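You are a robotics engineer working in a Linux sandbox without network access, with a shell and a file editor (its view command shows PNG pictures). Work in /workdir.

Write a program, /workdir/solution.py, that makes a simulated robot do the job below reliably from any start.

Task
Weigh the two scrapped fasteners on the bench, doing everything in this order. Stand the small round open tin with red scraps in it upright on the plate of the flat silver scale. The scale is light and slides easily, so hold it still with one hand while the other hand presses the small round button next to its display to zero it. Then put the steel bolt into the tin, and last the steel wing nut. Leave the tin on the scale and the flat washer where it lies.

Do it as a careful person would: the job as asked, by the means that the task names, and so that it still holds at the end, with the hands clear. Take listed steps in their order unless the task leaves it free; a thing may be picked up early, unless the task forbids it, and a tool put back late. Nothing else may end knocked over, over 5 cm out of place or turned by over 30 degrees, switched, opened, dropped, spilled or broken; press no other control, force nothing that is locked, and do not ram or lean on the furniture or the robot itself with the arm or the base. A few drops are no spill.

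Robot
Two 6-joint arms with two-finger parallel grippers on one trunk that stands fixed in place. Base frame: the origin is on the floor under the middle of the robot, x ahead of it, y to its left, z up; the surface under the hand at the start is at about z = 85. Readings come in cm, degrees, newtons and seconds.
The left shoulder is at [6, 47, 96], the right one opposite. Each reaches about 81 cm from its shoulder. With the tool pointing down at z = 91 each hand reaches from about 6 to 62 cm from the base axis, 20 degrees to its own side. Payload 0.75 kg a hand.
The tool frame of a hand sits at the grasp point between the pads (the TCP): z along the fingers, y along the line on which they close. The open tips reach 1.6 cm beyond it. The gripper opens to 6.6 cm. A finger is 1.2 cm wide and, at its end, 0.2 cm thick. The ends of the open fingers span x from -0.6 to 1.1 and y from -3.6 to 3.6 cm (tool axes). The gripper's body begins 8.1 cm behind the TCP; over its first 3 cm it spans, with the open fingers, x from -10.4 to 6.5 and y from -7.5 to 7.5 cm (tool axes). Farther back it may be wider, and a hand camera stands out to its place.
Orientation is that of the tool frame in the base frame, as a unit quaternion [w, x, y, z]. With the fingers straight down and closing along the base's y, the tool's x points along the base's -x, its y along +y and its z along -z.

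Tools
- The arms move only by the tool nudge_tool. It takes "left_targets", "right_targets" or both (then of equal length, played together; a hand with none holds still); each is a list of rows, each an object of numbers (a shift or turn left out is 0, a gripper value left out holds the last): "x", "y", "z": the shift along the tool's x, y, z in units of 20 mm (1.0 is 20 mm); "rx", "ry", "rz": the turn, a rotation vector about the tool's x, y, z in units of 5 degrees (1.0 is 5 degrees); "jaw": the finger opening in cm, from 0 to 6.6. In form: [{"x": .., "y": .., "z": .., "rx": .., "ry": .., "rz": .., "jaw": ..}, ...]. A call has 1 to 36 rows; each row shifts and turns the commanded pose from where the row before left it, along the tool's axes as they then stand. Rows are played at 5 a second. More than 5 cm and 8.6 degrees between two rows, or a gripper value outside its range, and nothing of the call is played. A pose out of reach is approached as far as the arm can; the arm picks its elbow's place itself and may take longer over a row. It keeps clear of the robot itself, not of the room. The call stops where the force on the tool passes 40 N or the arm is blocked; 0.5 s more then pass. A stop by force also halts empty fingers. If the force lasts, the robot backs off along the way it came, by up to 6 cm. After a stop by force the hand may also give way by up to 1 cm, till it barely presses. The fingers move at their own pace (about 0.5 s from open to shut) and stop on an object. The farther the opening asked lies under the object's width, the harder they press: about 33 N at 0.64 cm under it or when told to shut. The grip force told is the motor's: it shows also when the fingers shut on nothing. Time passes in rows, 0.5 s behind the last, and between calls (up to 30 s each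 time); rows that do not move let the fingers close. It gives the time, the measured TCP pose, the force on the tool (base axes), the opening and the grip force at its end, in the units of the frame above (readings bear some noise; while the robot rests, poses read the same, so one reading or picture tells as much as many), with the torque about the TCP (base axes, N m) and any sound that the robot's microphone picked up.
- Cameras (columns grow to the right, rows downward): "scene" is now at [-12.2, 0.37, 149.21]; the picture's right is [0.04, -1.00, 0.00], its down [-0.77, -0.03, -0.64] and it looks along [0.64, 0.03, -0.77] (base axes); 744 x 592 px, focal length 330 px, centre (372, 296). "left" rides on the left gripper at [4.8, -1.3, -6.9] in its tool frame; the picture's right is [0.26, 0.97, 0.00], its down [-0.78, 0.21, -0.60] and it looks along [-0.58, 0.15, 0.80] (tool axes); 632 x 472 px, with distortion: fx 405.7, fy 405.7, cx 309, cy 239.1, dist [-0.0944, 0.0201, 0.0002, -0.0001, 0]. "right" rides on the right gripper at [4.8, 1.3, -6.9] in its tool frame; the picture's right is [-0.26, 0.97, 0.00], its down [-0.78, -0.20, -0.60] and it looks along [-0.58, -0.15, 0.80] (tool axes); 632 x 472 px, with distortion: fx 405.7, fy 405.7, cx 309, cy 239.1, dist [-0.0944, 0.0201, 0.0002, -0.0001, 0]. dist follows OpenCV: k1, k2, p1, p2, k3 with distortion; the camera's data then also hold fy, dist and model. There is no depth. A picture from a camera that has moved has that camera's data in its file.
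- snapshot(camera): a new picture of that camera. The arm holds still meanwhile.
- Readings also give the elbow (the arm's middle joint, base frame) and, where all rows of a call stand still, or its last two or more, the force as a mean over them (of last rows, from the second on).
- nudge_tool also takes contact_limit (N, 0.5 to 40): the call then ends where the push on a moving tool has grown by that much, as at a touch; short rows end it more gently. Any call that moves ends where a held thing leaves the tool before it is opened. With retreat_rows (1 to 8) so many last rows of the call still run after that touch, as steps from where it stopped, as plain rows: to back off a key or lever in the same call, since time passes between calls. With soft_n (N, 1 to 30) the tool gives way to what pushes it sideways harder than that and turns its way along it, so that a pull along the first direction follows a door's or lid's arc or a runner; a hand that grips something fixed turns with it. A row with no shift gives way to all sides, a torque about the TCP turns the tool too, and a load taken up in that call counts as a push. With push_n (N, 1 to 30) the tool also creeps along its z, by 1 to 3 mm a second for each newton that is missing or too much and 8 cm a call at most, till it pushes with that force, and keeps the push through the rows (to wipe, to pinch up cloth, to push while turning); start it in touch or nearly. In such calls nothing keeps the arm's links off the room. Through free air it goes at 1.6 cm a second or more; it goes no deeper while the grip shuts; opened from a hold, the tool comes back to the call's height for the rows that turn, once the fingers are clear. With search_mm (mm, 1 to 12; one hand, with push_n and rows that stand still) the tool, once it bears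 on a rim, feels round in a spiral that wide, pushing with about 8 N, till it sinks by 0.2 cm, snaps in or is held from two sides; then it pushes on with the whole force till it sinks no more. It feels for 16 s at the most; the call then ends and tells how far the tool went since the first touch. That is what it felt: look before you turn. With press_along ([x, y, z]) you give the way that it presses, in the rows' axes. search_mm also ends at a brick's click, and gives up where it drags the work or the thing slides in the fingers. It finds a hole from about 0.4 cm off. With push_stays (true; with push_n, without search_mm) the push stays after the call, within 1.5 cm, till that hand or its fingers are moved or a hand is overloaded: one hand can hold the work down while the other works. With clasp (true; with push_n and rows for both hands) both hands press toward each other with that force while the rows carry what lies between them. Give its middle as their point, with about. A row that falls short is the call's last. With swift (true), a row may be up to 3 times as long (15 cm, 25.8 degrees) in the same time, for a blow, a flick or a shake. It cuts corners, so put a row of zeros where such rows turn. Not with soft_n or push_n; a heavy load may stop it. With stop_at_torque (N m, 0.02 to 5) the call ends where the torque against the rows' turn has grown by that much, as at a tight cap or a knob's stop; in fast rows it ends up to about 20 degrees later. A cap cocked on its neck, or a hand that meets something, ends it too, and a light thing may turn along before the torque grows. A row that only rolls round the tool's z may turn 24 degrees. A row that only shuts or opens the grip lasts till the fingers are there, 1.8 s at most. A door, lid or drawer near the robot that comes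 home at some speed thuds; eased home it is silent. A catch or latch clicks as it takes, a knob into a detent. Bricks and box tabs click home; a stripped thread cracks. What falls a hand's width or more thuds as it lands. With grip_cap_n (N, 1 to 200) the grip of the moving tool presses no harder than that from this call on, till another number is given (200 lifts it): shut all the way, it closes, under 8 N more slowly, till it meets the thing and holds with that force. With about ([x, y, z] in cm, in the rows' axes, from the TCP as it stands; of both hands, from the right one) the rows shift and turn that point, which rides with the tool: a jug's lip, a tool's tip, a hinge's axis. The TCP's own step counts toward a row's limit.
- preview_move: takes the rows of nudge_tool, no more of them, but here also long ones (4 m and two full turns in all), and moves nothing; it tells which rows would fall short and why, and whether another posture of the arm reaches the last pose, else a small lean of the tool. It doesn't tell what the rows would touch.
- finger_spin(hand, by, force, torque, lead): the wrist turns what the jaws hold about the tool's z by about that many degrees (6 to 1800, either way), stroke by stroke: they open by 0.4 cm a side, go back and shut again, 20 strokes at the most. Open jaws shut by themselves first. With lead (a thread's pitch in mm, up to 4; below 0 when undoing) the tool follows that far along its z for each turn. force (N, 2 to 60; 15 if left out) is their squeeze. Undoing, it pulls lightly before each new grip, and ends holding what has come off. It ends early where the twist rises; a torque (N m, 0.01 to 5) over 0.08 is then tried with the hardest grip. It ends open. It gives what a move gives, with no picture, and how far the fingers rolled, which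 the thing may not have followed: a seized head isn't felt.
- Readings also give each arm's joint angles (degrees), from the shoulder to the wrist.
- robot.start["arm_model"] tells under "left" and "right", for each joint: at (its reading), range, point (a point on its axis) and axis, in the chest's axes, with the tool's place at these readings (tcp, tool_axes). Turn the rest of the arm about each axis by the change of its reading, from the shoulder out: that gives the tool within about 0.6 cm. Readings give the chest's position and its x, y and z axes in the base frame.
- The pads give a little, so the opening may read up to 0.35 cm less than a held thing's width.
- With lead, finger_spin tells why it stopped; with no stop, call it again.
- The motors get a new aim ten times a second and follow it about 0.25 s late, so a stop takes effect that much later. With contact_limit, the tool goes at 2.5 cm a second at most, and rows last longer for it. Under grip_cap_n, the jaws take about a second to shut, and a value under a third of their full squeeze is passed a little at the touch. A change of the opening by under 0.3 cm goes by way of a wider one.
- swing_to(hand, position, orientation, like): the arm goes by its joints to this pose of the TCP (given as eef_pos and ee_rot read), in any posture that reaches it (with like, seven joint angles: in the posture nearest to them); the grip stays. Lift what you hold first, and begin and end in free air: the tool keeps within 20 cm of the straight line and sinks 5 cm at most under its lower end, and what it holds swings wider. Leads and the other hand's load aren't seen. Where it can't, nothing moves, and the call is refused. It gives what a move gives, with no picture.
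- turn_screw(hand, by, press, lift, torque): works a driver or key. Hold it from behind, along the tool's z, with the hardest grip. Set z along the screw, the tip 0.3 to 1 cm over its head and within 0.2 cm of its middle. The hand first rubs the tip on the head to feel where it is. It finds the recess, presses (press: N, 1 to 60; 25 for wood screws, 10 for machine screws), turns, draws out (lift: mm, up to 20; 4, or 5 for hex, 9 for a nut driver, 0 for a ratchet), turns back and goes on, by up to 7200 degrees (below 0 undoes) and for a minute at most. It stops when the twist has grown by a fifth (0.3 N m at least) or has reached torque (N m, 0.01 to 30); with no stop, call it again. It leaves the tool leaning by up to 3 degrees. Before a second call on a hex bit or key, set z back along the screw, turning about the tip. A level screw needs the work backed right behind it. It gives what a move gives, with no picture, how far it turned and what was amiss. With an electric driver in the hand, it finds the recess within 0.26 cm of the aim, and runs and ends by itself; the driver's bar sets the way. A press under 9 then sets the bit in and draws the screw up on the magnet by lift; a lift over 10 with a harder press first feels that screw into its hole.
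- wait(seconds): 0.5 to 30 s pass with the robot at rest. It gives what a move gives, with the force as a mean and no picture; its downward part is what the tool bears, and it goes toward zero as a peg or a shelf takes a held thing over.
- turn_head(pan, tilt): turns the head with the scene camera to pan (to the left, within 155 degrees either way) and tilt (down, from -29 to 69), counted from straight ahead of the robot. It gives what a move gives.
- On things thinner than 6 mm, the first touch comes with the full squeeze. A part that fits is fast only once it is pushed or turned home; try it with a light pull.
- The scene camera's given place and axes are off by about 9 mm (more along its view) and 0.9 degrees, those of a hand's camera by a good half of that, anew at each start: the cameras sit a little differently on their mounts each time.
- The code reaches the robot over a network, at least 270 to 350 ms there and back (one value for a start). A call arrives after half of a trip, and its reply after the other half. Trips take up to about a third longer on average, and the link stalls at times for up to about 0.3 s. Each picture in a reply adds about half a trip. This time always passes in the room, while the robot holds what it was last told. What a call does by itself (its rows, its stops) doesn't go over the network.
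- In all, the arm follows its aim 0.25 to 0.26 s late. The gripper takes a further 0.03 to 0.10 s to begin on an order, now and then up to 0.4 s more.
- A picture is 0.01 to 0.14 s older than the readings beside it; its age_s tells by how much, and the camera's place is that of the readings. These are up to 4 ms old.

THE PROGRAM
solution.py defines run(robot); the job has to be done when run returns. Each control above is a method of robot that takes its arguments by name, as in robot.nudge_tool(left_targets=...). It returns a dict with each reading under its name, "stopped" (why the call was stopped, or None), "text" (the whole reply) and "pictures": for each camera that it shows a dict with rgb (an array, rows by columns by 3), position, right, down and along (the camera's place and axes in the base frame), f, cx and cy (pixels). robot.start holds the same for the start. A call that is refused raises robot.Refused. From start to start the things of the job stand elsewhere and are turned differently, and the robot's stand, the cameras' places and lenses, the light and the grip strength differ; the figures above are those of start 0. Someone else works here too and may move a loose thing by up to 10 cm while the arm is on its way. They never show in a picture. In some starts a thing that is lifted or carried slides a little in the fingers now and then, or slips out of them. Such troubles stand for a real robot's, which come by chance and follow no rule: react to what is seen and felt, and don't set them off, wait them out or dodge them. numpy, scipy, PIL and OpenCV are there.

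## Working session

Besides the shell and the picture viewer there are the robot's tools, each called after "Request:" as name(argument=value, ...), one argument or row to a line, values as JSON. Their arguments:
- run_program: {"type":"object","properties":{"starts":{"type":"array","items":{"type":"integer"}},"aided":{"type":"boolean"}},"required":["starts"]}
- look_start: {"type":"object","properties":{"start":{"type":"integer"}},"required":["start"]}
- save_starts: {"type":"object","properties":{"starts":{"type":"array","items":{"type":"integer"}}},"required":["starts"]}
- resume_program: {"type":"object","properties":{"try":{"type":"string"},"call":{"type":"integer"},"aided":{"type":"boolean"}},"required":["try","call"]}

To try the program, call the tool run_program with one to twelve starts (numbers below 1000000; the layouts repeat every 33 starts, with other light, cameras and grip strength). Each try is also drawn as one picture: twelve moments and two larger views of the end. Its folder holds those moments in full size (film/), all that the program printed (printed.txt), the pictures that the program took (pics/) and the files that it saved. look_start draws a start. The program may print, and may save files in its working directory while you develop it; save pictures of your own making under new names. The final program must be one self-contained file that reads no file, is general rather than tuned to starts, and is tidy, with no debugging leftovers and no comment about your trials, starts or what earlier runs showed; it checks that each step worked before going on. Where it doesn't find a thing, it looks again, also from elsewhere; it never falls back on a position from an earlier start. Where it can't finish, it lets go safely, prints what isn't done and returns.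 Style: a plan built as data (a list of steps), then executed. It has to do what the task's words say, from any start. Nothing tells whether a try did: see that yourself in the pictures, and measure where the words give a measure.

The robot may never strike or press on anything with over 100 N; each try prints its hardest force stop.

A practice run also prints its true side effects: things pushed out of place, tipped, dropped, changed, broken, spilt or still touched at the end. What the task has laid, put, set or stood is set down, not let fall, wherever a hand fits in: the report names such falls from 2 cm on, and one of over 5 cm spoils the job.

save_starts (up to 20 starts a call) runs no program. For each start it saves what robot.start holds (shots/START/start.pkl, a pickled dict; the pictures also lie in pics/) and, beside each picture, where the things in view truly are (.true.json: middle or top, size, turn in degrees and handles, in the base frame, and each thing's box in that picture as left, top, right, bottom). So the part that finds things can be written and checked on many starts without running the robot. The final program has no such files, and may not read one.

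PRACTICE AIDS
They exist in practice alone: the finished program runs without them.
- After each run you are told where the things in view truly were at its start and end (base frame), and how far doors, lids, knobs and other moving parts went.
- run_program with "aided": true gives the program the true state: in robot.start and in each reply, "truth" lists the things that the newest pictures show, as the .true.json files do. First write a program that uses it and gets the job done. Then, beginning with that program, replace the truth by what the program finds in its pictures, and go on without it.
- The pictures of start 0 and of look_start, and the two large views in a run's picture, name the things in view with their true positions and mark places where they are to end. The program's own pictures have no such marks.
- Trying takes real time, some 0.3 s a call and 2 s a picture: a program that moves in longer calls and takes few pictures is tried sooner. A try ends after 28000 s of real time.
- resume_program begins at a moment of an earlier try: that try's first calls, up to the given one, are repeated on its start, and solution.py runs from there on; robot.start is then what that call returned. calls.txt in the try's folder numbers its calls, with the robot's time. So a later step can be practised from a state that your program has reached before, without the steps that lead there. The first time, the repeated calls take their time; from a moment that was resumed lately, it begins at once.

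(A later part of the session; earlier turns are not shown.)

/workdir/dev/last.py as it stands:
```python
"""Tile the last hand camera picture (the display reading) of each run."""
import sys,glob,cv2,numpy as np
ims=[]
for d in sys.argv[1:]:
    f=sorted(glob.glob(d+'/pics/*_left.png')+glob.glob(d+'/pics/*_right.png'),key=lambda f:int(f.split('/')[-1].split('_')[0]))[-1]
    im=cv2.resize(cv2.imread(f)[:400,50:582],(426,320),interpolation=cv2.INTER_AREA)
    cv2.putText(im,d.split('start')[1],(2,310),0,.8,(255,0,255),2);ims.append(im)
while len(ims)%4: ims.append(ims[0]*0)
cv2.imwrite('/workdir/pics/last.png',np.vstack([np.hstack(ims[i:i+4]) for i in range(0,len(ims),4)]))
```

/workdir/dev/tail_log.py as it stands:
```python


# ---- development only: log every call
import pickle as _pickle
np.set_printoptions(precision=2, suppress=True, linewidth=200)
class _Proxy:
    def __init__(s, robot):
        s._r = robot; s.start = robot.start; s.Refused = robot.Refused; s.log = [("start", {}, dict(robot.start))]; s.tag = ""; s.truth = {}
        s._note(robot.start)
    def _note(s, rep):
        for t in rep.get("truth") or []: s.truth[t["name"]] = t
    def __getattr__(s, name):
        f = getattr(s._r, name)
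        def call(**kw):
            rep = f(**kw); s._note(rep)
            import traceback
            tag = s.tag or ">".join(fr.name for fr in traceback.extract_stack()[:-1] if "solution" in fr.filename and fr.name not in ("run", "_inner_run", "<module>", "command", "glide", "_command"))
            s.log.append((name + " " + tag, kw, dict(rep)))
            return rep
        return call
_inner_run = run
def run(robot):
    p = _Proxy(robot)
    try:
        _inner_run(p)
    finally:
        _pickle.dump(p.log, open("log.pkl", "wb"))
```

Request:
run_program(
  starts=[1022,1023,1024,1025,1026,1027,1028,1029,1030,1031,1032],
)

```text
start 1022: the program ran to its end; ended at 242 s after 146 calls; force stops 0; side effects: none; picture: runs/038_start1022/film.png
truly, at the start (base frame, cm): scrap tin middle [27.3, 23.6, 88.5], turned -103.0 degrees; check scale pan top [37.6, -9.7, 86.8], turned -56.0 degrees; check scale middle [36.1, -10.7, 85.9], turned -56.0 degrees; check scale tare button middle [32.0, -20.1, 86.9], slid to -0.0 (shut 0.0, open 0.2); bolt middle [32.1, -34.3, 85.9], turned 169.0 degrees; wing nut middle [45.5, -38.0, 86.0], turned -45.0 degrees; dark tray middle [61.5, 53.0, 87.5], turned -89.0 degrees; used post cap middle [27.3, 23.6, 86.0], turned -103.0 degrees; used post cap middle [29.1, 22.6, 86.0], turned -103.0 degrees; washer middle [27.0, 7.9, 85.1], turned -90.0 degrees
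truly, at the end (base frame, cm): scrap tin middle [36.9, -8.3, 90.3], turned -122.0 degrees; check scale middle [36.1, -10.7, 85.9], turned -56.0 degrees; check scale tare button middle [32.0, -20.1, 86.9], slid to -0.0 (shut 0.0, open 0.2); bolt middle [23.9, -46.9, 85.7], turned -84.0 degrees; wing nut middle [45.5, -38.0, 86.0], turned -45.0 degrees; dark tray middle [61.5, 53.0, 87.5], turned -89.0 degrees
truly, parts that move: check scale tare button slides from 0 (shut) to 2 (open) mm: -0 at the start, -0 to 2 on the way, -0 at the end; right bench drawer slides from 0 (shut) to 380 (open) mm: 0 at the start, 0 to 0 on the way, 0 at the end; STOP key slides from 0 (shut) to 5 (open) mm: -0 at the start, -0 to -0 on the way, -0 at the end; START key slides from 0 (shut) to 5 (open) mm: -0 at the start, -0 to -0 on the way, -0 at the end
Done: stand the tin on the scale
Done: hold the scale and zero it
Trying to put the bolt into the tin: the bolt isn't in the right hand
While backing off: the right arm was stopped: stopped in row 2 (right hand): the held thing left the tool; the commanded pose is now the measured one
Trying to put the bolt into the tin: the right arm was stopped: stopped in row 2 (right hand): the held thing left the tool; the commanded pose is now the measured one
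Trying to put the bolt into the tin: the bolt lies where no hand can grip it
Trying to put the bolt into the tin: the bolt lies where no hand can grip it
Trying to put the bolt into the tin: the bolt lies where no hand can grip it
Not done: put the bolt into the tin; put the wing nut into the tin; leave the tin on the scale with the hands clear

start 1023: the program ran to its end; ended at 264 s after 143 calls; force stops 0; side effects: none; picture: runs/038_start1023/film.png
truly, at the start (base frame, cm): scrap tin middle [27.9, 32.0, 88.5], turned -127.0 degrees; check scale pan top [30.3, -5.6, 86.8], turned -91.0 degrees; check scale middle [28.5, -5.6, 85.9], turned -91.0 degrees; check scale tare button middle [19.8, -11.0, 86.9], slid to -0.0 (shut 0.0, open 0.2); bolt middle [25.7, -27.1, 85.9], turned 165.0 degrees; wing nut middle [47.2, -29.8, 86.0], turned 98.0 degrees; washer middle [22.0, 15.0, 85.1], turned -90.0 degrees; used post cap middle [29.1, 30.3, 86.0], turned -127.0 degrees; used post cap middle [27.9, 32.0, 86.0], turned -127.0 degrees; used post cap middle [26.7, 33.7, 86.0], turned -127.0 degrees; right bench drawer middle [37.9, 0.0, 71.9], slid to 0.0 (shut 0.0, open 38.0)
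truly, at the end (base frame, cm): scrap tin middle [30.1, -6.0, 90.3], turned -156.0 degrees; check scale middle [28.5, -5.6, 85.9], turned -91.0 degrees; check scale tare button middle [19.8, -11.0, 86.9], slid to -0.0 (shut 0.0, open 0.2); bolt middle [30.2, -5.9, 89.0], turned -127.0 degrees; wing nut middle [30.0, -6.2, 90.3], turned 61.0 degrees; washer middle [22.0, 15.0, 85.1], turned -90.0 degrees; dark tray middle [61.5, 43.0, 87.5], turned -89.0 degrees
truly, parts that move: check scale tare button slides from 0 (shut) to 2 (open) mm: -0 at the start, -0 to 2 on the way, -0 at the end; right bench drawer slides from 0 (shut) to 380 (open) mm: 0 at the start, 0 to 0 on the way, 0 at the end; lane dial turns from -135 (shut) to 135 (open) degrees: -135 at the start, -135 to -135 on the way, -135 at the end; direction dial turns from -40 (shut) to 40 (open) degrees: 40 at the start, 40 to 40 on the way, 40 at the end; START key slides from 0 (shut) to 5 (open) mm: -0 at the start, -0 to -0 on the way, -0 at the end; STOP key slides from 0 (shut) to 5 (open) mm: -0 at the start, -0 to -0 on the way, -0 at the end; clamp dial turns from -40 (shut) to 40 (open) degrees: -40 at the start, -40 to -40 on the way, -40 at the end; main switch of the conveyor turns from -40 (shut) to 40 (open) degrees: -40 at the start, -40 to -40 on the way, -40 at the end
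Done: stand the tin on the scale
Done: hold the scale and zero it
Done: put the bolt into the tin
Done: put the wing nut into the tin
Done: leave the tin on the scale with the hands clear

start 1024: the program ran to its end; ended at 416 s after 230 calls; force stops 0; side effects: none; picture: runs/038_start1024/film.png
truly, at the start (base frame, cm): scrap tin middle [38.5, 21.7, 88.5], turned 152.0 degrees; check scale pan top [53.0, -7.8, 86.8], turned -114.0 degrees; check scale middle [51.4, -7.1, 85.9], turned -114.0 degrees; check scale tare button middle [41.3, -8.6, 86.9], slid to -0.0 (shut 0.0, open 0.2); bolt middle [43.0, -34.7, 85.9], turned 7.0 degrees; wing nut middle [41.0, -44.2, 86.0], turned 140.0 degrees; washer middle [27.0, 5.6, 85.1], turned -90.0 degrees; used post cap middle [38.5, 21.7, 86.0], turned 152.0 degrees; used post cap middle [40.0, 23.2, 86.0], turned 152.0 degrees; right bench drawer middle [37.9, 10.0, 71.9], slid to 0.0 (shut 0.0, open 38.0)
truly, at the end (base frame, cm): scrap tin middle [51.9, -7.7, 90.3], turned 174.0 degrees; check scale middle [51.4, -7.1, 85.9], turned -114.0 degrees; check scale tare button middle [41.3, -8.7, 86.9], slid to -0.0 (shut 0.0, open 0.2); wing nut middle [54.7, -8.2, 88.2], turned -95.0 degrees; dark tray middle [61.5, 53.0, 87.5], turned -88.0 degrees
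truly, parts that move: check scale tare button slides from 0 (shut) to 2 (open) mm: -0 at the start, -0 to 2 on the way, -0 at the end; right bench drawer slides from 0 (shut) to 380 (open) mm: 0 at the start, 0 to 0 on the way, 0 at the end; lane dial turns from -135 (shut) to 135 (open) degrees: -135 at the start, -135 to -135 on the way, -135 at the end; direction dial turns from -40 (shut) to 40 (open) degrees: 40 at the start, 40 to 40 on the way, 40 at the end; power switch of the date coder turns from 8 (shut) to -8 (open) degrees: 8 at the start, 8 to 8 on the way, 8 at the end; clamp dial turns from -40 (shut) to 40 (open) degrees: -40 at the start, -40 to -40 on the way, -40 at the end; START key slides from 0 (shut) to 5 (open) mm: -0 at the start, -0 to -0 on the way, -0 at the end; STOP key slides from 0 (shut) to 5 (open) mm: -0 at the start, -0 to -0 on the way, -0 at the end
Done: stand the tin on the scale
Done: hold the scale and zero it
Done: put the bolt into the tin
Trying to put the wing nut into the tin: the wing nut isn't in the right hand
Done: put the wing nut into the tin
Done: leave the tin on the scale with the hands clear

start 1025: the program ran to its end; ended at 270 s after 166 calls; force stops 0; side effects: none; picture: runs/038_start1025/film.png
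truly, at the start (base frame, cm): scrap tin middle [27.7, 28.8, 88.5], turned -35.0 degrees; check scale pan top [39.1, -2.5, 86.8], turned -82.0 degrees; check scale middle [37.3, -2.8, 85.9], turned -82.0 degrees; check scale tare button middle [29.6, -9.5, 86.9], slid to -0.0 (shut 0.0, open 0.2); bolt middle [35.0, -30.4, 85.9], turned 96.0 degrees; wing nut middle [33.7, -22.2, 86.0], turned 53.0 degrees; washer middle [27.0, 12.4, 85.1], turned -90.0 degrees; used post cap middle [27.7, 28.8, 86.0], turned -35.0 degrees; used post cap middle [29.3, 30.1, 86.0], turned -35.0 degrees; right bench drawer middle [37.9, 10.0, 71.9], slid to 0.0 (shut 0.0, open 38.0)
truly, at the end (base frame, cm): scrap tin middle [39.1, -3.4, 90.3], turned -84.0 degrees; check scale middle [37.3, -2.8, 85.9], turned -82.0 degrees; check scale tare button middle [29.6, -9.5, 86.9], slid to -0.0 (shut 0.0, open 0.2); bolt middle [38.4, -3.8, 88.8], turned 53.0 degrees; dark tray middle [61.5, 53.0, 87.5], turned -89.0 degrees
truly, parts that move: check scale tare button slides from 0 (shut) to 2 (open) mm: -0 at the start, -0 to 1.8 on the way, -0 at the end; right bench drawer slides from 0 (shut) to 380 (open) mm: 0 at the start, 0 to 0 on the way, 0 at the end; direction dial turns from -40 (shut) to 40 (open) degrees: 40 at the start, 40 to 40 on the way, 40 at the end; lane dial turns from -135 (shut) to 135 (open) degrees: -135 at the start, -135 to -135 on the way, -135 at the end
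Done: stand the tin on the scale
Done: hold the scale and zero it
Done: put the bolt into the tin
Done: put the wing nut into the tin
Done: leave the tin on the scale with the hands clear

start 1026: the program ran to its end; ended at 291 s after 161 calls; force stops 0; side effects: none; picture: runs/038_start1026/film.png
truly, at the start (base frame, cm): scrap tin middle [37.6, 21.0, 88.5], turned 90.0 degrees; check scale pan top [45.4, -2.0, 86.8], turned -96.0 degrees; check scale middle [43.6, -1.8, 85.9], turned -96.0 degrees; check scale tare button middle [34.5, -6.4, 86.9], slid to -0.0 (shut 0.0, open 0.2); bolt middle [30.0, -32.3, 85.9], turned -146.0 degrees; wing nut middle [43.6, -17.8, 86.0], turned -60.0 degrees; washer middle [32.0, 14.6, 85.1], turned -90.0 degrees; used post cap middle [35.6, 21.6, 86.0], turned 90.0 degrees; used post cap middle [37.6, 21.0, 86.0], turned 90.0 degrees; used post cap middle [39.6, 20.4, 86.0], turned 90.0 degrees; right bench drawer middle [42.9, 10.0, 71.9], slid to 0.0 (shut 0.0, open 38.0)
truly, at the end (base frame, cm): scrap tin middle [44.1, -1.4, 90.3], turned 13.0 degrees; check scale middle [43.6, -1.8, 85.9], turned -96.0 degrees; check scale tare button middle [34.5, -6.5, 86.9], slid to -0.0 (shut 0.0, open 0.2); bolt middle [45.0, -1.2, 88.9], turned -124.0 degrees; wing nut middle [43.4, 0.7, 88.5], turned 21.0 degrees; washer middle [32.0, 14.6, 85.1], turned -90.0 degrees
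truly, parts that move: check scale tare button slides from 0 (shut) to 2 (open) mm: -0 at the start, -0 to 2 on the way, -0 at the end; right bench drawer slides from 0 (shut) to 380 (open) mm: 0 at the start, 0 to 0 on the way, 0 at the end; lane dial turns from -135 (shut) to 135 (open) degrees: -135 at the start, -135 to -135 on the way, -135 at the end; direction dial turns from -40 (shut) to 40 (open) degrees: 40 at the start, 40 to 40 on the way, 40 at the end; START key slides from 0 (shut) to 5 (open) mm: -0 at the start, -0 to -0 on the way, -0 at the end
Done: stand the tin on the scale
Done: hold the scale and zero it
Done: put the bolt into the tin
Done: put the wing nut into the tin
Done: leave the tin on the scale with the hands clear

start 1027: the program ran to its end; ended at 410 s after 222 calls; force stops 0; side effects: none; picture: runs/038_start1027/film.png
truly, at the start (base frame, cm): scrap tin middle [38.4, 36.2, 88.5], turned 108.0 degrees; check scale pan top [37.9, 14.5, 86.8], turned -82.0 degrees; check scale middle [36.1, 14.2, 85.9], turned -82.0 degrees; check scale tare button middle [28.4, 7.5, 86.9], slid to -0.0 (shut 0.0, open 0.2); bolt middle [36.4, -22.1, 85.9], turned -82.0 degrees; wing nut middle [35.7, -14.7, 86.0], turned 42.0 degrees; used post cap middle [36.3, 36.2, 86.0], turned 108.0 degrees; used post cap middle [38.4, 36.2, 86.0], turned 108.0 degrees; washer middle [27.0, 31.3, 85.1], turned -90.0 degrees; used post cap middle [40.5, 36.2, 86.0], turned 108.0 degrees; right bench drawer middle [37.9, 5.0, 71.9], slid to 0.0 (shut 0.0, open 38.0); dark tray middle [61.5, 48.0, 87.5], turned -89.0 degrees
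truly, at the end (base frame, cm): scrap tin middle [37.0, 13.0, 90.3], turned 111.0 degrees; check scale middle [36.1, 14.2, 85.9], turned -82.0 degrees; check scale tare button middle [28.4, 7.5, 86.9], slid to -0.0 (shut 0.0, open 0.2); bolt middle [36.9, 13.8, 88.9], turned -45.0 degrees; wing nut middle [35.5, 13.0, 88.9], turned -153.0 degrees; washer middle [27.0, 31.3, 85.1], turned -90.0 degrees; dark tray middle [61.5, 48.0, 87.5], turned -89.0 degrees
truly, parts that move: check scale tare button slides from 0 (shut) to 2 (open) mm: -0 at the start, -0 to 2 on the way, -0 at the end; right bench drawer slides from 0 (shut) to 380 (open) mm: 0 at the start, 0 to 0 on the way, 0 at the end; lane dial turns from -135 (shut) to 135 (open) degrees: -135 at the start, -135 to -135 on the way, -135 at the end
Done: stand the tin on the scale
Done: hold the scale and zero it
Done: put the bolt into the tin
Done: put the wing nut into the tin
Done: leave the tin on the scale with the hands clear

start 1028: the program ran to its end; ended at 444 s after 236 calls; force stops 0; side effects: none; picture: runs/038_start1028/film.png
truly, at the start (base frame, cm): scrap tin middle [34.0, 42.4, 88.5], turned 85.0 degrees; check scale pan top [47.5, 6.1, 86.8], turned -62.0 degrees; check scale middle [45.9, 5.3, 85.9], turned -62.0 degrees; check scale tare button middle [41.0, -3.6, 86.9], slid to -0.0 (shut 0.0, open 0.2); bolt middle [28.6, -21.5, 85.9], turned 115.0 degrees; wing nut middle [40.5, -18.4, 86.0], turned -131.0 degrees; washer middle [27.0, 28.1, 85.1], turned -90.0 degrees; used post cap middle [36.0, 41.6, 86.0], turned 85.0 degrees; used post cap middle [34.0, 42.4, 86.0], turned 85.0 degrees; used post cap middle [32.1, 43.2, 86.0], turned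 85.0 degrees; right bench drawer middle [37.9, 5.0, 71.9], slid to 0.0 (shut 0.0, open 38.0); dark tray middle [61.5, 48.0, 87.5], turned -89.0 degrees
truly, at the end (base frame, cm): scrap tin middle [46.2, 5.1, 90.3], turned 68.0 degrees; check scale middle [45.9, 5.3, 85.9], turned -61.0 degrees; check scale tare button middle [41.0, -3.7, 86.9], slid to -0.0 (shut 0.0, open 0.2); bolt middle [45.5, 5.3, 89.0], turned 137.0 degrees; wing nut middle [45.5, 5.5, 90.0], turned -131.0 degrees; washer middle [27.0, 28.1, 85.1], turned -90.0 degrees; dark tray middle [61.5, 48.0, 87.5], turned -89.0 degrees
truly, parts that move: check scale tare button slides from 0 (shut) to 2 (open) mm: -0 at the start, -0 to 2 on the way, -0 at the end; right bench drawer slides from 0 (shut) to 380 (open) mm: 0 at the start, 0 to 0 on the way, 0 at the end; power switch of the date coder turns from 8 (shut) to -8 (open) degrees: 8 at the start, 8 to 8 on the way, 8 at the end; lane dial turns from -135 (shut) to 135 (open) degrees: -135 at the start, -135 to -135 on the way, -135 at the end; direction dial turns from -40 (shut) to 40 (open) degrees: 40 at the start, 40 to 40 on the way, 40 at the end
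Done: stand the tin on the scale
Done: hold the scale and zero it
Done: put the bolt into the tin
Trying to put the wing nut into the tin: the wing nut isn't where it was seen
Done: put the wing nut into the tin
Done: leave the tin on the scale with the hands clear

start 1029: the program ran to its end; ended at 373 s after 210 calls; force stops 0; side effects: none; picture: runs/038_start1029/film.png
truly, at the start (base frame, cm): scrap tin middle [41.2, 19.7, 88.5], turned 125.0 degrees; check scale pan top [55.0, -9.2, 86.8], turned -98.0 degrees; check scale middle [53.2, -8.9, 85.9], turned -98.0 degrees; check scale tare button middle [43.9, -13.1, 86.9], slid to -0.0 (shut 0.0, open 0.2); bolt middle [29.5, -33.6, 85.9], turned -147.0 degrees; wing nut middle [41.7, -25.9, 86.0], turned -164.0 degrees; washer middle [27.0, 7.7, 85.1], turned -90.0 degrees; used post cap middle [41.2, 19.7, 86.0], turned 125.0 degrees; used post cap middle [43.2, 20.4, 86.0], turned 125.0 degrees; right bench drawer middle [37.9, 10.0, 71.9], slid to 0.0 (shut 0.0, open 38.0)
truly, at the end (base frame, cm): scrap tin middle [54.3, -8.5, 90.3], turned -178.0 degrees; check scale middle [53.2, -8.9, 85.9], turned -98.0 degrees; check scale tare button middle [43.9, -13.1, 86.9], slid to -0.0 (shut 0.0, open 0.2); dark tray middle [61.5, 53.0, 87.5], turned -88.0 degrees
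truly, parts that move: check scale tare button slides from 0 (shut) to 2 (open) mm: -0 at the start, -0 to 2 on the way, -0 at the end; right bench drawer slides from 0 (shut) to 380 (open) mm: 0 at the start, 0 to 0 on the way, 0 at the end; lane dial turns from -135 (shut) to 135 (open) degrees: -135 at the start, -135 to -135 on the way, -135 at the end; direction dial turns from -40 (shut) to 40 (open) degrees: 40 at the start, 40 to 40 on the way, 40 at the end; power switch of the date coder turns from 8 (shut) to -8 (open) degrees: 8 at the start, 8 to 8 on the way, 8 at the end; START key slides from 0 (shut) to 5 (open) mm: -0 at the start, -0 to -0 on the way, -0 at the end; clamp dial turns from -40 (shut) to 40 (open) degrees: -40 at the start, -40 to -40 on the way, -40 at the end; main switch of the conveyor turns from -40 (shut) to 40 (open) degrees: -40 at the start, -40 to -40 on the way, -40 at the end
Done: stand the tin on the scale
Done: hold the scale and zero it
Trying to put the bolt into the tin: the right arm was stopped: stopped in row 1 (right hand): the held thing left the tool; the commanded pose is now the measured one
Done: put the bolt into the tin
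Done: put the wing nut into the tin
Done: leave the tin on the scale with the hands clear

start 1030: the program ran to its end; ended at 379 s after 210 calls; force stops 0; side effects: none; picture: runs/038_start1030/film.png
truly, at the start (base frame, cm): scrap tin middle [32.8, 34.4, 88.5], turned 105.0 degrees; check scale pan top [51.2, 4.3, 86.8], turned -110.0 degrees; check scale middle [49.5, 4.9, 85.9], turned -110.0 degrees; check scale tare button middle [39.6, 2.6, 86.9], slid to -0.0 (shut 0.0, open 0.2); bolt middle [33.9, -19.4, 85.9], turned 165.0 degrees; wing nut middle [44.3, -25.6, 86.0], turned -36.0 degrees; washer middle [27.0, 23.3, 85.1], turned -90.0 degrees; used post cap middle [30.7, 34.5, 86.0], turned 105.0 degrees; used post cap middle [32.8, 34.4, 86.0], turned 105.0 degrees; used post cap middle [34.9, 34.3, 86.0], turned 105.0 degrees; right bench drawer middle [37.9, 5.0, 71.9], slid to 0.0 (shut 0.0, open 38.0)
truly, at the end (base frame, cm): scrap tin middle [50.2, 4.0, 90.3], turned 54.0 degrees; check scale middle [49.5, 4.9, 85.9], turned -110.0 degrees; check scale tare button middle [39.6, 2.6, 86.9], slid to -0.0 (shut 0.0, open 0.2); bolt middle [51.1, 3.0, 87.7], turned -134.0 degrees; wing nut middle [50.0, 3.9, 89.2], turned -47.0 degrees; washer middle [27.0, 23.3, 85.1], turned -90.0 degrees; dark tray middle [61.5, 48.0, 87.5], turned -88.0 degrees
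truly, parts that move: check scale tare button slides from 0 (shut) to 2 (open) mm: -0 at the start, -0 to 2 on the way, -0 at the end; right bench drawer slides from 0 (shut) to 380 (open) mm: 0 at the start, 0 to 0 on the way, 0 at the end; power switch of the date coder turns from 8 (shut) to -8 (open) degrees: 8 at the start, 8 to 8 on the way, 8 at the end; lane dial turns from -135 (shut) to 135 (open) degrees: -135 at the start, -135 to -135 on the way, -135 at the end; lever of the date coder turns from 90 (shut) to 0 (open) degrees: 90 at the start, 90 to 90 on the way, 90 at the end; direction dial turns from -40 (shut) to 40 (open) degrees: 40 at the start, 40 to 40 on the way, 40 at the end; START key slides from 0 (shut) to 5 (open) mm: -0 at the start, -0 to -0 on the way, -0 at the end; STOP key slides from 0 (shut) to 5 (open) mm: -0 at the start, -0 to -0 on the way, -0 at the end
Done: stand the tin on the scale
Done: hold the scale and zero it
Done: put the bolt into the tin
Done: put the wing nut into the tin
Done: leave the tin on the scale with the hands clear

start 1031: the program ran to its end; ended at 310 s after 169 calls; force stops 0; side effects: none; picture: runs/038_start1031/film.png
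truly, at the start (base frame, cm): scrap tin middle [28.8, 31.1, 88.5], turned 160.0 degrees; check scale pan top [33.7, 2.7, 86.8], turned -58.0 degrees; check scale middle [32.2, 1.8, 85.9], turned -58.0 degrees; check scale tare button middle [27.8, -7.4, 86.9], slid to -0.0 (shut 0.0, open 0.2); bolt middle [29.9, -30.9, 85.9], turned 30.0 degrees; wing nut middle [49.8, -21.5, 86.0], turned 50.0 degrees; washer middle [21.3, 20.0, 85.1], turned -90.0 degrees; used post cap middle [28.8, 31.1, 86.0], turned 160.0 degrees; used post cap middle [30.0, 32.8, 86.0], turned 160.0 degrees; right bench drawer middle [37.9, 5.0, 71.9], slid to 0.0 (shut 0.0, open 38.0)
truly, at the end (base frame, cm): scrap tin middle [34.3, 2.3, 90.3], turned 161.0 degrees; check scale middle [32.2, 1.8, 85.9], turned -58.0 degrees; check scale tare button middle [27.8, -7.4, 86.9], slid to -0.0 (shut 0.0, open 0.2); bolt middle [34.3, 1.5, 88.9], turned 54.0 degrees; washer middle [21.3, 20.0, 85.1], turned -90.0 degrees; dark tray middle [61.5, 48.0, 87.5], turned -88.0 degrees
truly, parts that move: check scale tare button slides from 0 (shut) to 2 (open) mm: -0 at the start, -0 to 2 on the way, -0 at the end; right bench drawer slides from 0 (shut) to 380 (open) mm: 0 at the start, 0 to 0 on the way, 0 at the end; lane dial turns from -135 (shut) to 135 (open) degrees: -135 at the start, -135 to -135 on the way, -135 at the end; direction dial turns from -40 (shut) to 40 (open) degrees: 40 at the start, 40 to 40 on the way, 40 at the end; START key slides from 0 (shut) to 5 (open) mm: -0 at the start, -0 to -0 on the way, -0 at the end; STOP key slides from 0 (shut) to 5 (open) mm: -0 at the start, -0 to -0 on the way, -0 at the end; clamp dial turns from -40 (shut) to 40 (open)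 degrees: -40 at the start, -40 to -40 on the way, -40 at the end; main switch of the conveyor turns from -40 (shut) to 40 (open) degrees: -40 at the start, -40 to -40 on the way, -40 at the end
Done: stand the tin on the scale
Done: hold the scale and zero it
Done: put the bolt into the tin
Done: put the wing nut into the tin
Done: leave the tin on the scale with the hands clear

start 1032: the program ran to its end; ended at 288 s after 169 calls; force stops 0; side effects: none; picture: runs/038_start1032/film.png
truly, at the start (base frame, cm): scrap tin middle [33.8, 24.3, 88.5], turned 143.0 degrees; check scale pan top [40.6, -3.9, 86.8], turned -95.0 degrees; check scale middle [38.8, -3.7, 85.9], turned -95.0 degrees; check scale tare button middle [29.8, -8.4, 86.9], slid to -0.0 (shut 0.0, open 0.2); bolt middle [42.6, -37.5, 85.9], turned 44.0 degrees; wing nut middle [47.7, -22.3, 86.0], turned -144.0 degrees; washer middle [27.0, 11.0, 85.1], turned -90.0 degrees; used post cap middle [33.8, 24.3, 86.0], turned 143.0 degrees; used post cap middle [35.5, 25.5, 86.0], turned 143.0 degrees; right bench drawer middle [37.9, 5.0, 71.9], slid to 0.0 (shut 0.0, open 38.0)
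truly, at the end (base frame, cm): scrap tin middle [40.0, -2.6, 90.3], turned 89.0 degrees; check scale middle [38.8, -3.7, 85.9], turned -95.0 degrees; check scale tare button middle [29.8, -8.5, 86.9], slid to -0.0 (shut 0.0, open 0.2); wing nut middle [39.6, -3.0, 89.0], turned -120.0 degrees; dark tray middle [61.5, 48.0, 87.5], turned -88.0 degrees
truly, parts that move: check scale tare button slides from 0 (shut) to 2 (open) mm: -0 at the start, -0 to 2 on the way, -0 at the end; right bench drawer slides from 0 (shut) to 380 (open) mm: 0 at the start, 0 to 0 on the way, 0 at the end; direction dial turns from -40 (shut) to 40 (open) degrees: 40 at the start, 40 to 40 on the way, 40 at the end; START key slides from 0 (shut) to 5 (open) mm: -0 at the start, -0 to -0 on the way, -0 at the end; lane dial turns from -135 (shut) to 135 (open) degrees: -135 at the start, -135 to -135 on the way, -135 at the end; STOP key slides from 0 (shut) to 5 (open) mm: -0 at the start, -0 to -0 on the way, -0 at the end; clamp dial turns from -40 (shut) to 40 (open) degrees: -40 at the start, -40 to -40 on the way, -40 at the end; main switch of the conveyor turns from -40 (shut) to 40 (open) degrees: -40 at the start, -40 to -40 on the way, -40 at the end
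Done: stand the tin on the scale
Done: hold the scale and zero it
Done: put the bolt into the tin
Done: put the wing nut into the tin
Done: leave the tin on the scale with the hands clear
```

```bash
cd /workdir && python dev/last.py runs/038_*; ls runs/038_start1022/pics | grep png | tr '\n' ' '; sed -n 70,146p runs/038_start1022/calls.txt | tr '\n' ';'
```

```text
000_left.png 000_right.png 000_scene.png 005_scene.png 009_left.png 013_left.png 019_left.png 034_scene.png 048_scene.png 049_scene.png 051_right.png 057_left.png 062_left.png 073_right.png 096_right.png 099_scene.png 102_right.png 110_right.png 117_right.png 132_scene.png 135_right.png 143_right.png 156_scene.png 159_right.png 162_scene.png 165_right.png 169_scene.png 172_right.png 70 130.7 s nudge_tool;71 134.8 s nudge_tool;72 137.9 s nudge_tool;73 139.8 s nudge_tool;74 143.0 s nudge_tool;75 143.3 s snapshot;76 146.7 s nudge_tool;77 147.0 s snapshot;78 150.1 s nudge_tool;79 151.1 s nudge_tool;80 151.4 s snapshot;81 153.5 s nudge_tool;82 154.6 s nudge_tool;83 155.6 s nudge_tool;84 157.5 s nudge_tool;85 159.1 s nudge_tool;86 160.1 s nudge_tool;87 160.4 s snapshot;88 162.5 s nudge_tool;89 163.6 s nudge_tool;90 165.1 s nudge_tool;91 166.7 s nudge_tool;92 167.7 s nudge_tool;93 168.0 s snapshot;94 169.8 s nudge_tool;95 171.0 s nudge_tool;96 173.0 s nudge_tool;97 175.0 s nudge_tool;98 176.3 s nudge_tool;99 177.5 s nudge_tool;100 178.7 s nudge_tool;101 179.8 s nudge_tool;102 181.4 s nudge_tool;103 182.4 s nudge_tool;104 184.5 s nudge_tool;105 185.9 s nudge_tool;106 186.2 s snapshot;107 189.1 s nudge_tool;108 190.2 s nudge_tool;109 190.5 s snapshot;110 192.6 s nudge_tool;111 193.6 s nudge_tool;112 194.7 s nudge_tool;113 196.1 s nudge_tool;114 197.7 s nudge_tool;115 198.7 s nudge_tool;116 199.0 s snapshot;117 200.7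 s nudge_tool;118 201.9 s nudge_tool;119 204.0 s nudge_tool;120 206.0 s nudge_tool;121 207.2 s nudge_tool;122 208.7 s nudge_tool;123 209.9 s nudge_tool;124 212.0 s nudge_tool;125 213.1 s nudge_tool;126 215.1 s nudge_tool;127 216.5 s nudge_tool;128 216.9 s snapshot;129 219.6 s nudge_tool;130 220.6 s nudge_tool;131 220.9 s snapshot;132 222.9 s nudge_tool;133 224.5 s nudge_tool;134 224.8 s snapshot;135 227.6 s nudge_tool;136 228.8 s nudge_tool;137 229.1 s snapshot;138 230.9 s nudge_tool;139 232.0 s nudge_tool;140 233.6 s nudge_tool;141 233.9 s snapshot;142 236.6 s nudge_tool;143 237.7 s nudge_tool;144 238.0 s snapshot;145 239.9 s nudge_tool;146 241.6 s nudge_tool;
```

View /workdir/runs/038_start1022/film.png

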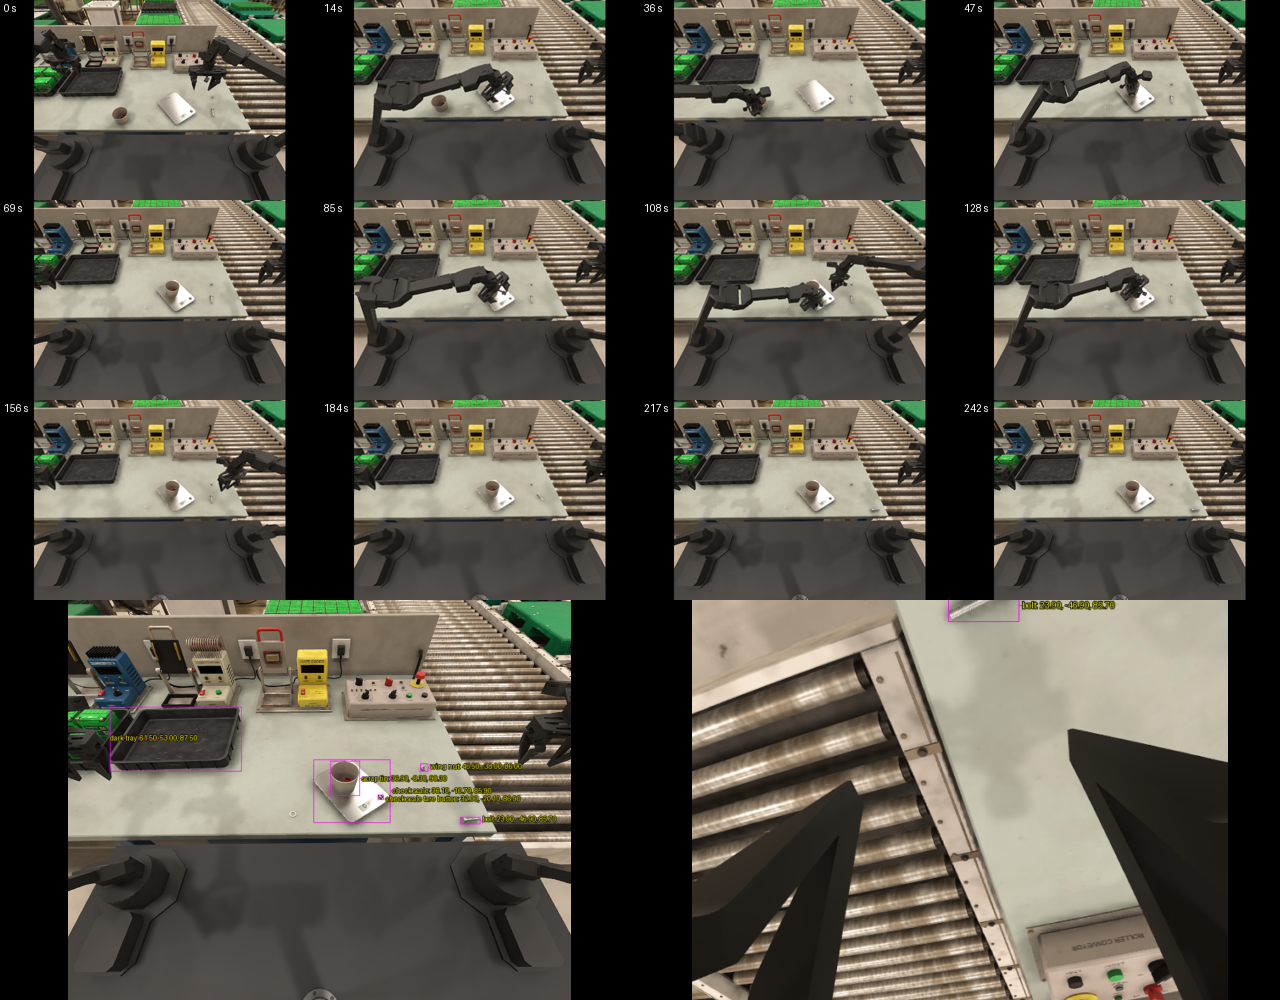

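View /workdir/pics/last.png

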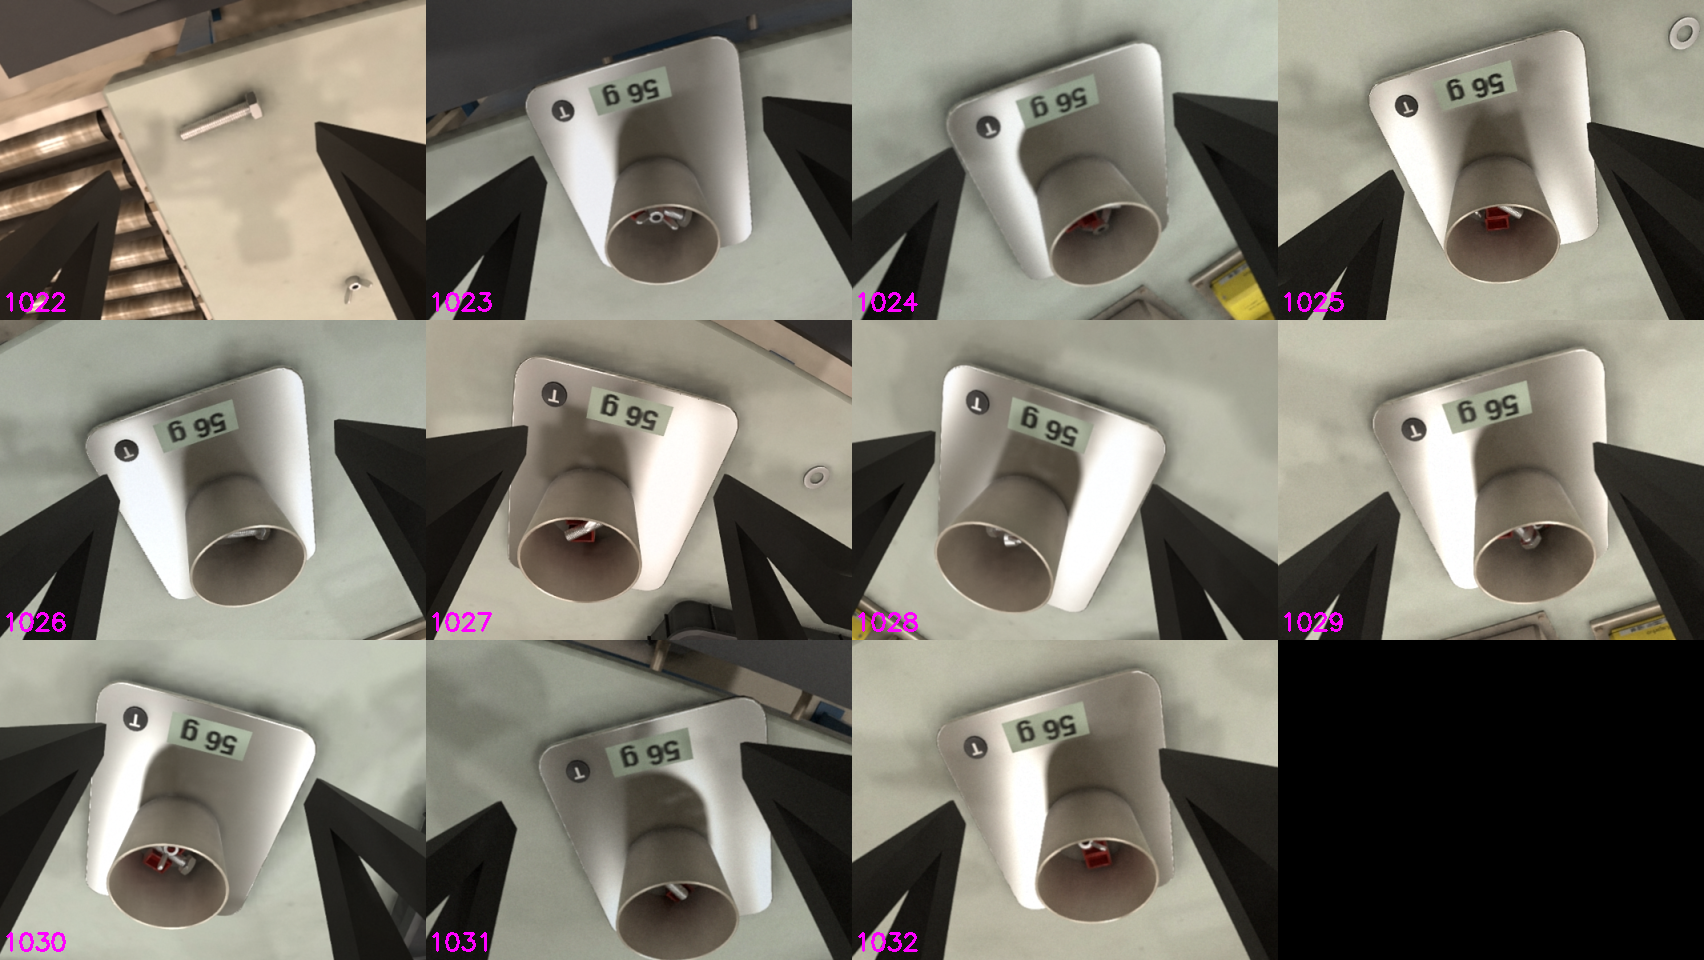

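```bash
cd /workdir && python - <<'E'
import cv2,numpy as np
d='runs/038_start1022/pics/'
fs=['102_right','110_right','117_right','132_scene','135_right','143_right','156_scene','159_right']
ims=[]
for f in fs:
    im=cv2.imread(d+f+'.png')
    if 'scene' in f: im=cv2.resize(im[180:416,400:716],(632,472),interpolation=cv2.INTER_CUBIC)
    im=cv2.resize(im,(474,354),interpolation=cv2.INTER_AREA)
    cv2.putText(im,f,(2,345),0,.8,(255,0,255),2);ims.append(im)
cv2.imwrite('pics/f1022.png',np.vstack([np.hstack(ims[:4]),np.hstack(ims[4:])]))
E
cat dev/tr.py; cat build.sh; ls dev
```

```text
"""Per-call trace with the truth of one thing: tr.py RUN lo hi name"""
import sys,pickle,numpy as np
from scipy.spatial.transform import Rotation as Rot
np.set_printoptions(precision=1,suppress=True,linewidth=200)
L=pickle.load(open(f'/workdir/runs/{sys.argv[1]}/log.pkl','rb'));t0=0
for k in range(int(sys.argv[2]),int(sys.argv[3])+1):
    tag,kw,r=L[k];h='left' if 'left_targets' in kw else 'right' if 'right_targets' in kw else None
    s='%d %s'%(k,'>'.join(tag.split(' ')[-1].split('>')[-2:]))
    if h:
        R=Rot.from_quat(np.roll(r[h+'_ee_rot'],-1)).as_matrix();tip=r[h+'_eef_pos']+R@[.2,0,1.6]
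        s+=' %s%d %s F%s g%.2f/%.0f'%(h[0],len(kw[h+'_targets']),tip,np.round(r[h+'_contact_force']).astype(int),r[h+'_finger_gap'],r[h+'_grasp_force'])
    s+=' t%.1f'%r.get('time_s',0)+(' '+r['heard'] if r.get('heard') else '')+(' STOP' if r.get('stopped') else '')
    for t in r.get('truth') or []:
        if any(n in t['name'] for n in sys.argv[4:]) and 'centre' in t: s+=' %s%s/%s'%(t['name'][-3:],np.array(t['centre']),t.get('tilt'))
    print(s)
#!/bin/bash
cd /workdir; cat src/[a-f]_*.py > solution.py; [ -n "$1" ] && cat dev/tail_log.py >> solution.py; [ "$1" = drop ] && cat dev/tail_drop.py >> solution.py; python -c "import solution"
a.png
an.py
audit.py
b.png
collect.py
disp.pkl
disps.py
ed.py
errs.pkl
explib.py
fing.py
geo.py
joff.py
last.py
lay.py
load.py
looks.py
mont.py
mounts.pkl
replay.py
rerun.py
rim.pkl
scenes.py
scl.py
shuttle.py
spots_cache.pkl
src_before_cap
src_before_far
stops.pkl
t_277.py
t_277b.py
t_444.py
t_caps.py
t_disp.py
t_disp2.py
t_disp3.py
t_drag.py
t_far.py
t_far2.py
t_glare.py
t_glare2.py
t_grip.py
t_look.py
t_look2.py
t_mount.py
t_mount2.py
t_part.py
t_part2.py
t_place.py
t_plan.py
t_plate.py
t_rank.py
t_rank2.py
t_rank3.py
t_rank4.py
t_rank5.py
t_refit.py
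t_rim.py
t_s3.py
t_scene.py
t_scene2.py
t_scene3.py
t_scene4.py
t_scene5.py
t_scene6.py
t_scene7.py
t_scene8.py
t_span.py
t_spots.py
t_stand.py
t_stop.py
t_tin.py
t_tin2.py
tail_drop.py
tail_log.py
tail_shuttle.py
tail_shuttle2.py
tail_shuttle3.py
tr.py
```

View /workdir/pics/f1022.png

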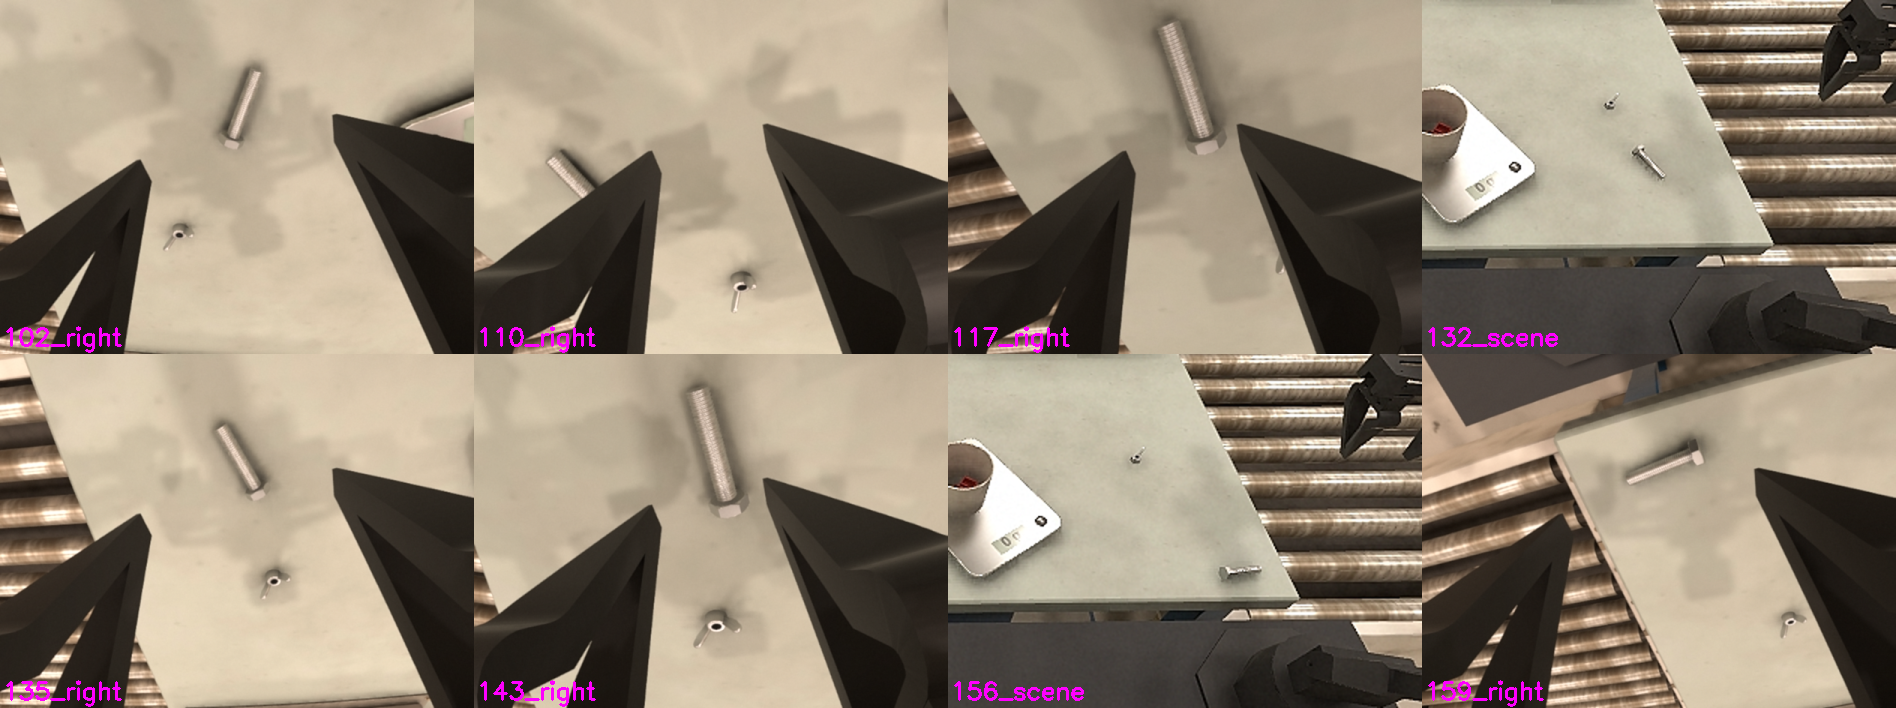

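```bash
cd /workdir && cp solution.py dev/solution_v038.py && cp -r src dev/src_v038 && ./build.sh dev && cat dev/tail_log.py dev/tail_drop.py
```

```text
# ---- development only: log every call
import pickle as _pickle
np.set_printoptions(precision=2, suppress=True, linewidth=200)
class _Proxy:
    def __init__(s, robot):
        s._r = robot; s.start = robot.start; s.Refused = robot.Refused; s.log = [("start", {}, dict(robot.start))]; s.tag = ""; s.truth = {}
        s._note(robot.start)
    def _note(s, rep):
        for t in rep.get("truth") or []: s.truth[t["name"]] = t
    def __getattr__(s, name):
        f = getattr(s._r, name)
        def call(**kw):
            rep = f(**kw); s._note(rep)
            import traceback
            tag = s.tag or ">".join(fr.name for fr in traceback.extract_stack()[:-1] if "solution" in fr.filename and fr.name not in ("run", "_inner_run", "<module>", "command", "glide", "_command"))
            s.log.append((name + " " + tag, kw, dict(rep)))
            return rep
        return call
_inner_run = run
def run(robot):
    p = _Proxy(robot)
    try:
        _inner_run(p)
    finally:
        _pickle.dump(p.log, open("log.pkl", "wb"))

# ---- development only: let the carried fastener go once, somewhere on its way
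_cmd = Arm.command
_state = {"n": 0, "done": set(), "rng": None, "at": None}
def _command(self, rows, **options):
    import traceback
    fr = {f.f_code.co_name: f for f, _ in traceback.walk_stack(None)}
    if _state["rng"] is None: _state["rng"] = np.random.default_rng(int(self.robot.start["pictures"]["scene"]["f"] * 10))
    if "insert" in fr and "travel" in fr and self.holds():
        name = fr["insert"].f_locals["part"].name; tin = fr["insert"].f_locals["tin"]
        if name not in _state["done"]:
            if _state["at"] is None: _state["at"] = _state["rng"].uniform(3, 15)
            p = self.pose(); axes = p.axes; tip = p.tip
            for k, r in enumerate(rows):
                tip = tip + axes @ (2 * np.array([r["x"], r["y"], r["z"]])); axes = axes @ turn(5 * np.array([r["rx"], r["ry"], r["rz"]]))
                if apart(tip, tin) < _state["at"]:
                    _state["done"].add(name); _state["at"] = None
                    _cmd(self, rows[:k + 1] + [{}] * 2 + [{"jaw": self.read("finger_gap") + 0.7}, {}, {"jaw": 0}])
                    print("dropped", name, self.pose().tip)
                    return
    _cmd(self, rows, **options)
Arm.command = _command
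```

Request:
run_program(
  starts=[1022],
  aided=true,
)

```text
start 1022: the program ran to its end; ended at 272 s after 158 calls; force stops 1, the hardest at 40 N; side effects: none; picture: runs/039_start1022/film.png
truly, at the start (base frame, cm): scrap tin middle [27.3, 23.6, 88.5], turned -103.0 degrees; check scale pan top [37.6, -9.7, 86.8], turned -56.0 degrees; check scale middle [36.1, -10.7, 85.9], turned -56.0 degrees; check scale tare button middle [32.0, -20.1, 86.9], slid to -0.0 (shut 0.0, open 0.2); bolt middle [32.1, -34.3, 85.9], turned 169.0 degrees; wing nut middle [45.5, -38.0, 86.0], turned -45.0 degrees; dark tray middle [61.5, 53.0, 87.5], turned -89.0 degrees; used post cap middle [27.3, 23.6, 86.0], turned -103.0 degrees; used post cap middle [29.1, 22.6, 86.0], turned -103.0 degrees; washer middle [27.0, 7.9, 85.1], turned -90.0 degrees
truly, at the end (base frame, cm): scrap tin middle [37.2, -7.8, 90.3], turned -130.0 degrees; check scale middle [36.1, -10.7, 85.9], turned -56.0 degrees; check scale tare button middle [32.0, -20.1, 86.9], slid to -0.0 (shut 0.0, open 0.2); bolt middle [36.9, -8.5, 88.6], turned -135.0 degrees; wing nut middle [36.9, -9.6, 89.5], turned 70.0 degrees; dark tray middle [61.5, 53.0, 87.5], turned -89.0 degrees
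truly, parts that move: check scale tare button slides from 0 (shut) to 2 (open) mm: -0 at the start, -0 to 2 on the way, -0 at the end; right bench drawer slides from 0 (shut) to 380 (open) mm: 0 at the start, 0 to 0 on the way, 0 at the end; lane dial turns from -135 (shut) to 135 (open) degrees: -135 at the start, -135 to -135 on the way, -135 at the end; START key slides from 0 (shut) to 5 (open) mm: -0 at the start, -0 to -0 on the way, -0 at the end; STOP key slides from 0 (shut) to 5 (open) mm: -0 at the start, -0 to -0 on the way, -0 at the end; direction dial turns from -40 (shut) to 40 (open) degrees: 40 at the start, 40 to 40 on the way, 40 at the end; emergency stop slides from 0 (shut) to 8 (open) mm: 0 at the start, 0 to 0 on the way, 0 at the end; main switch of the conveyor turns from -40 (shut) to 40 (open) degrees: -40 at the start, -40 to -40 on the way, -40 at the end
Done: stand the tin on the scale
Done: hold the scale and zero it
Done: put the bolt into the tin
Done: put the wing nut into the tin
Done: leave the tin on the scale with the hands clear
```

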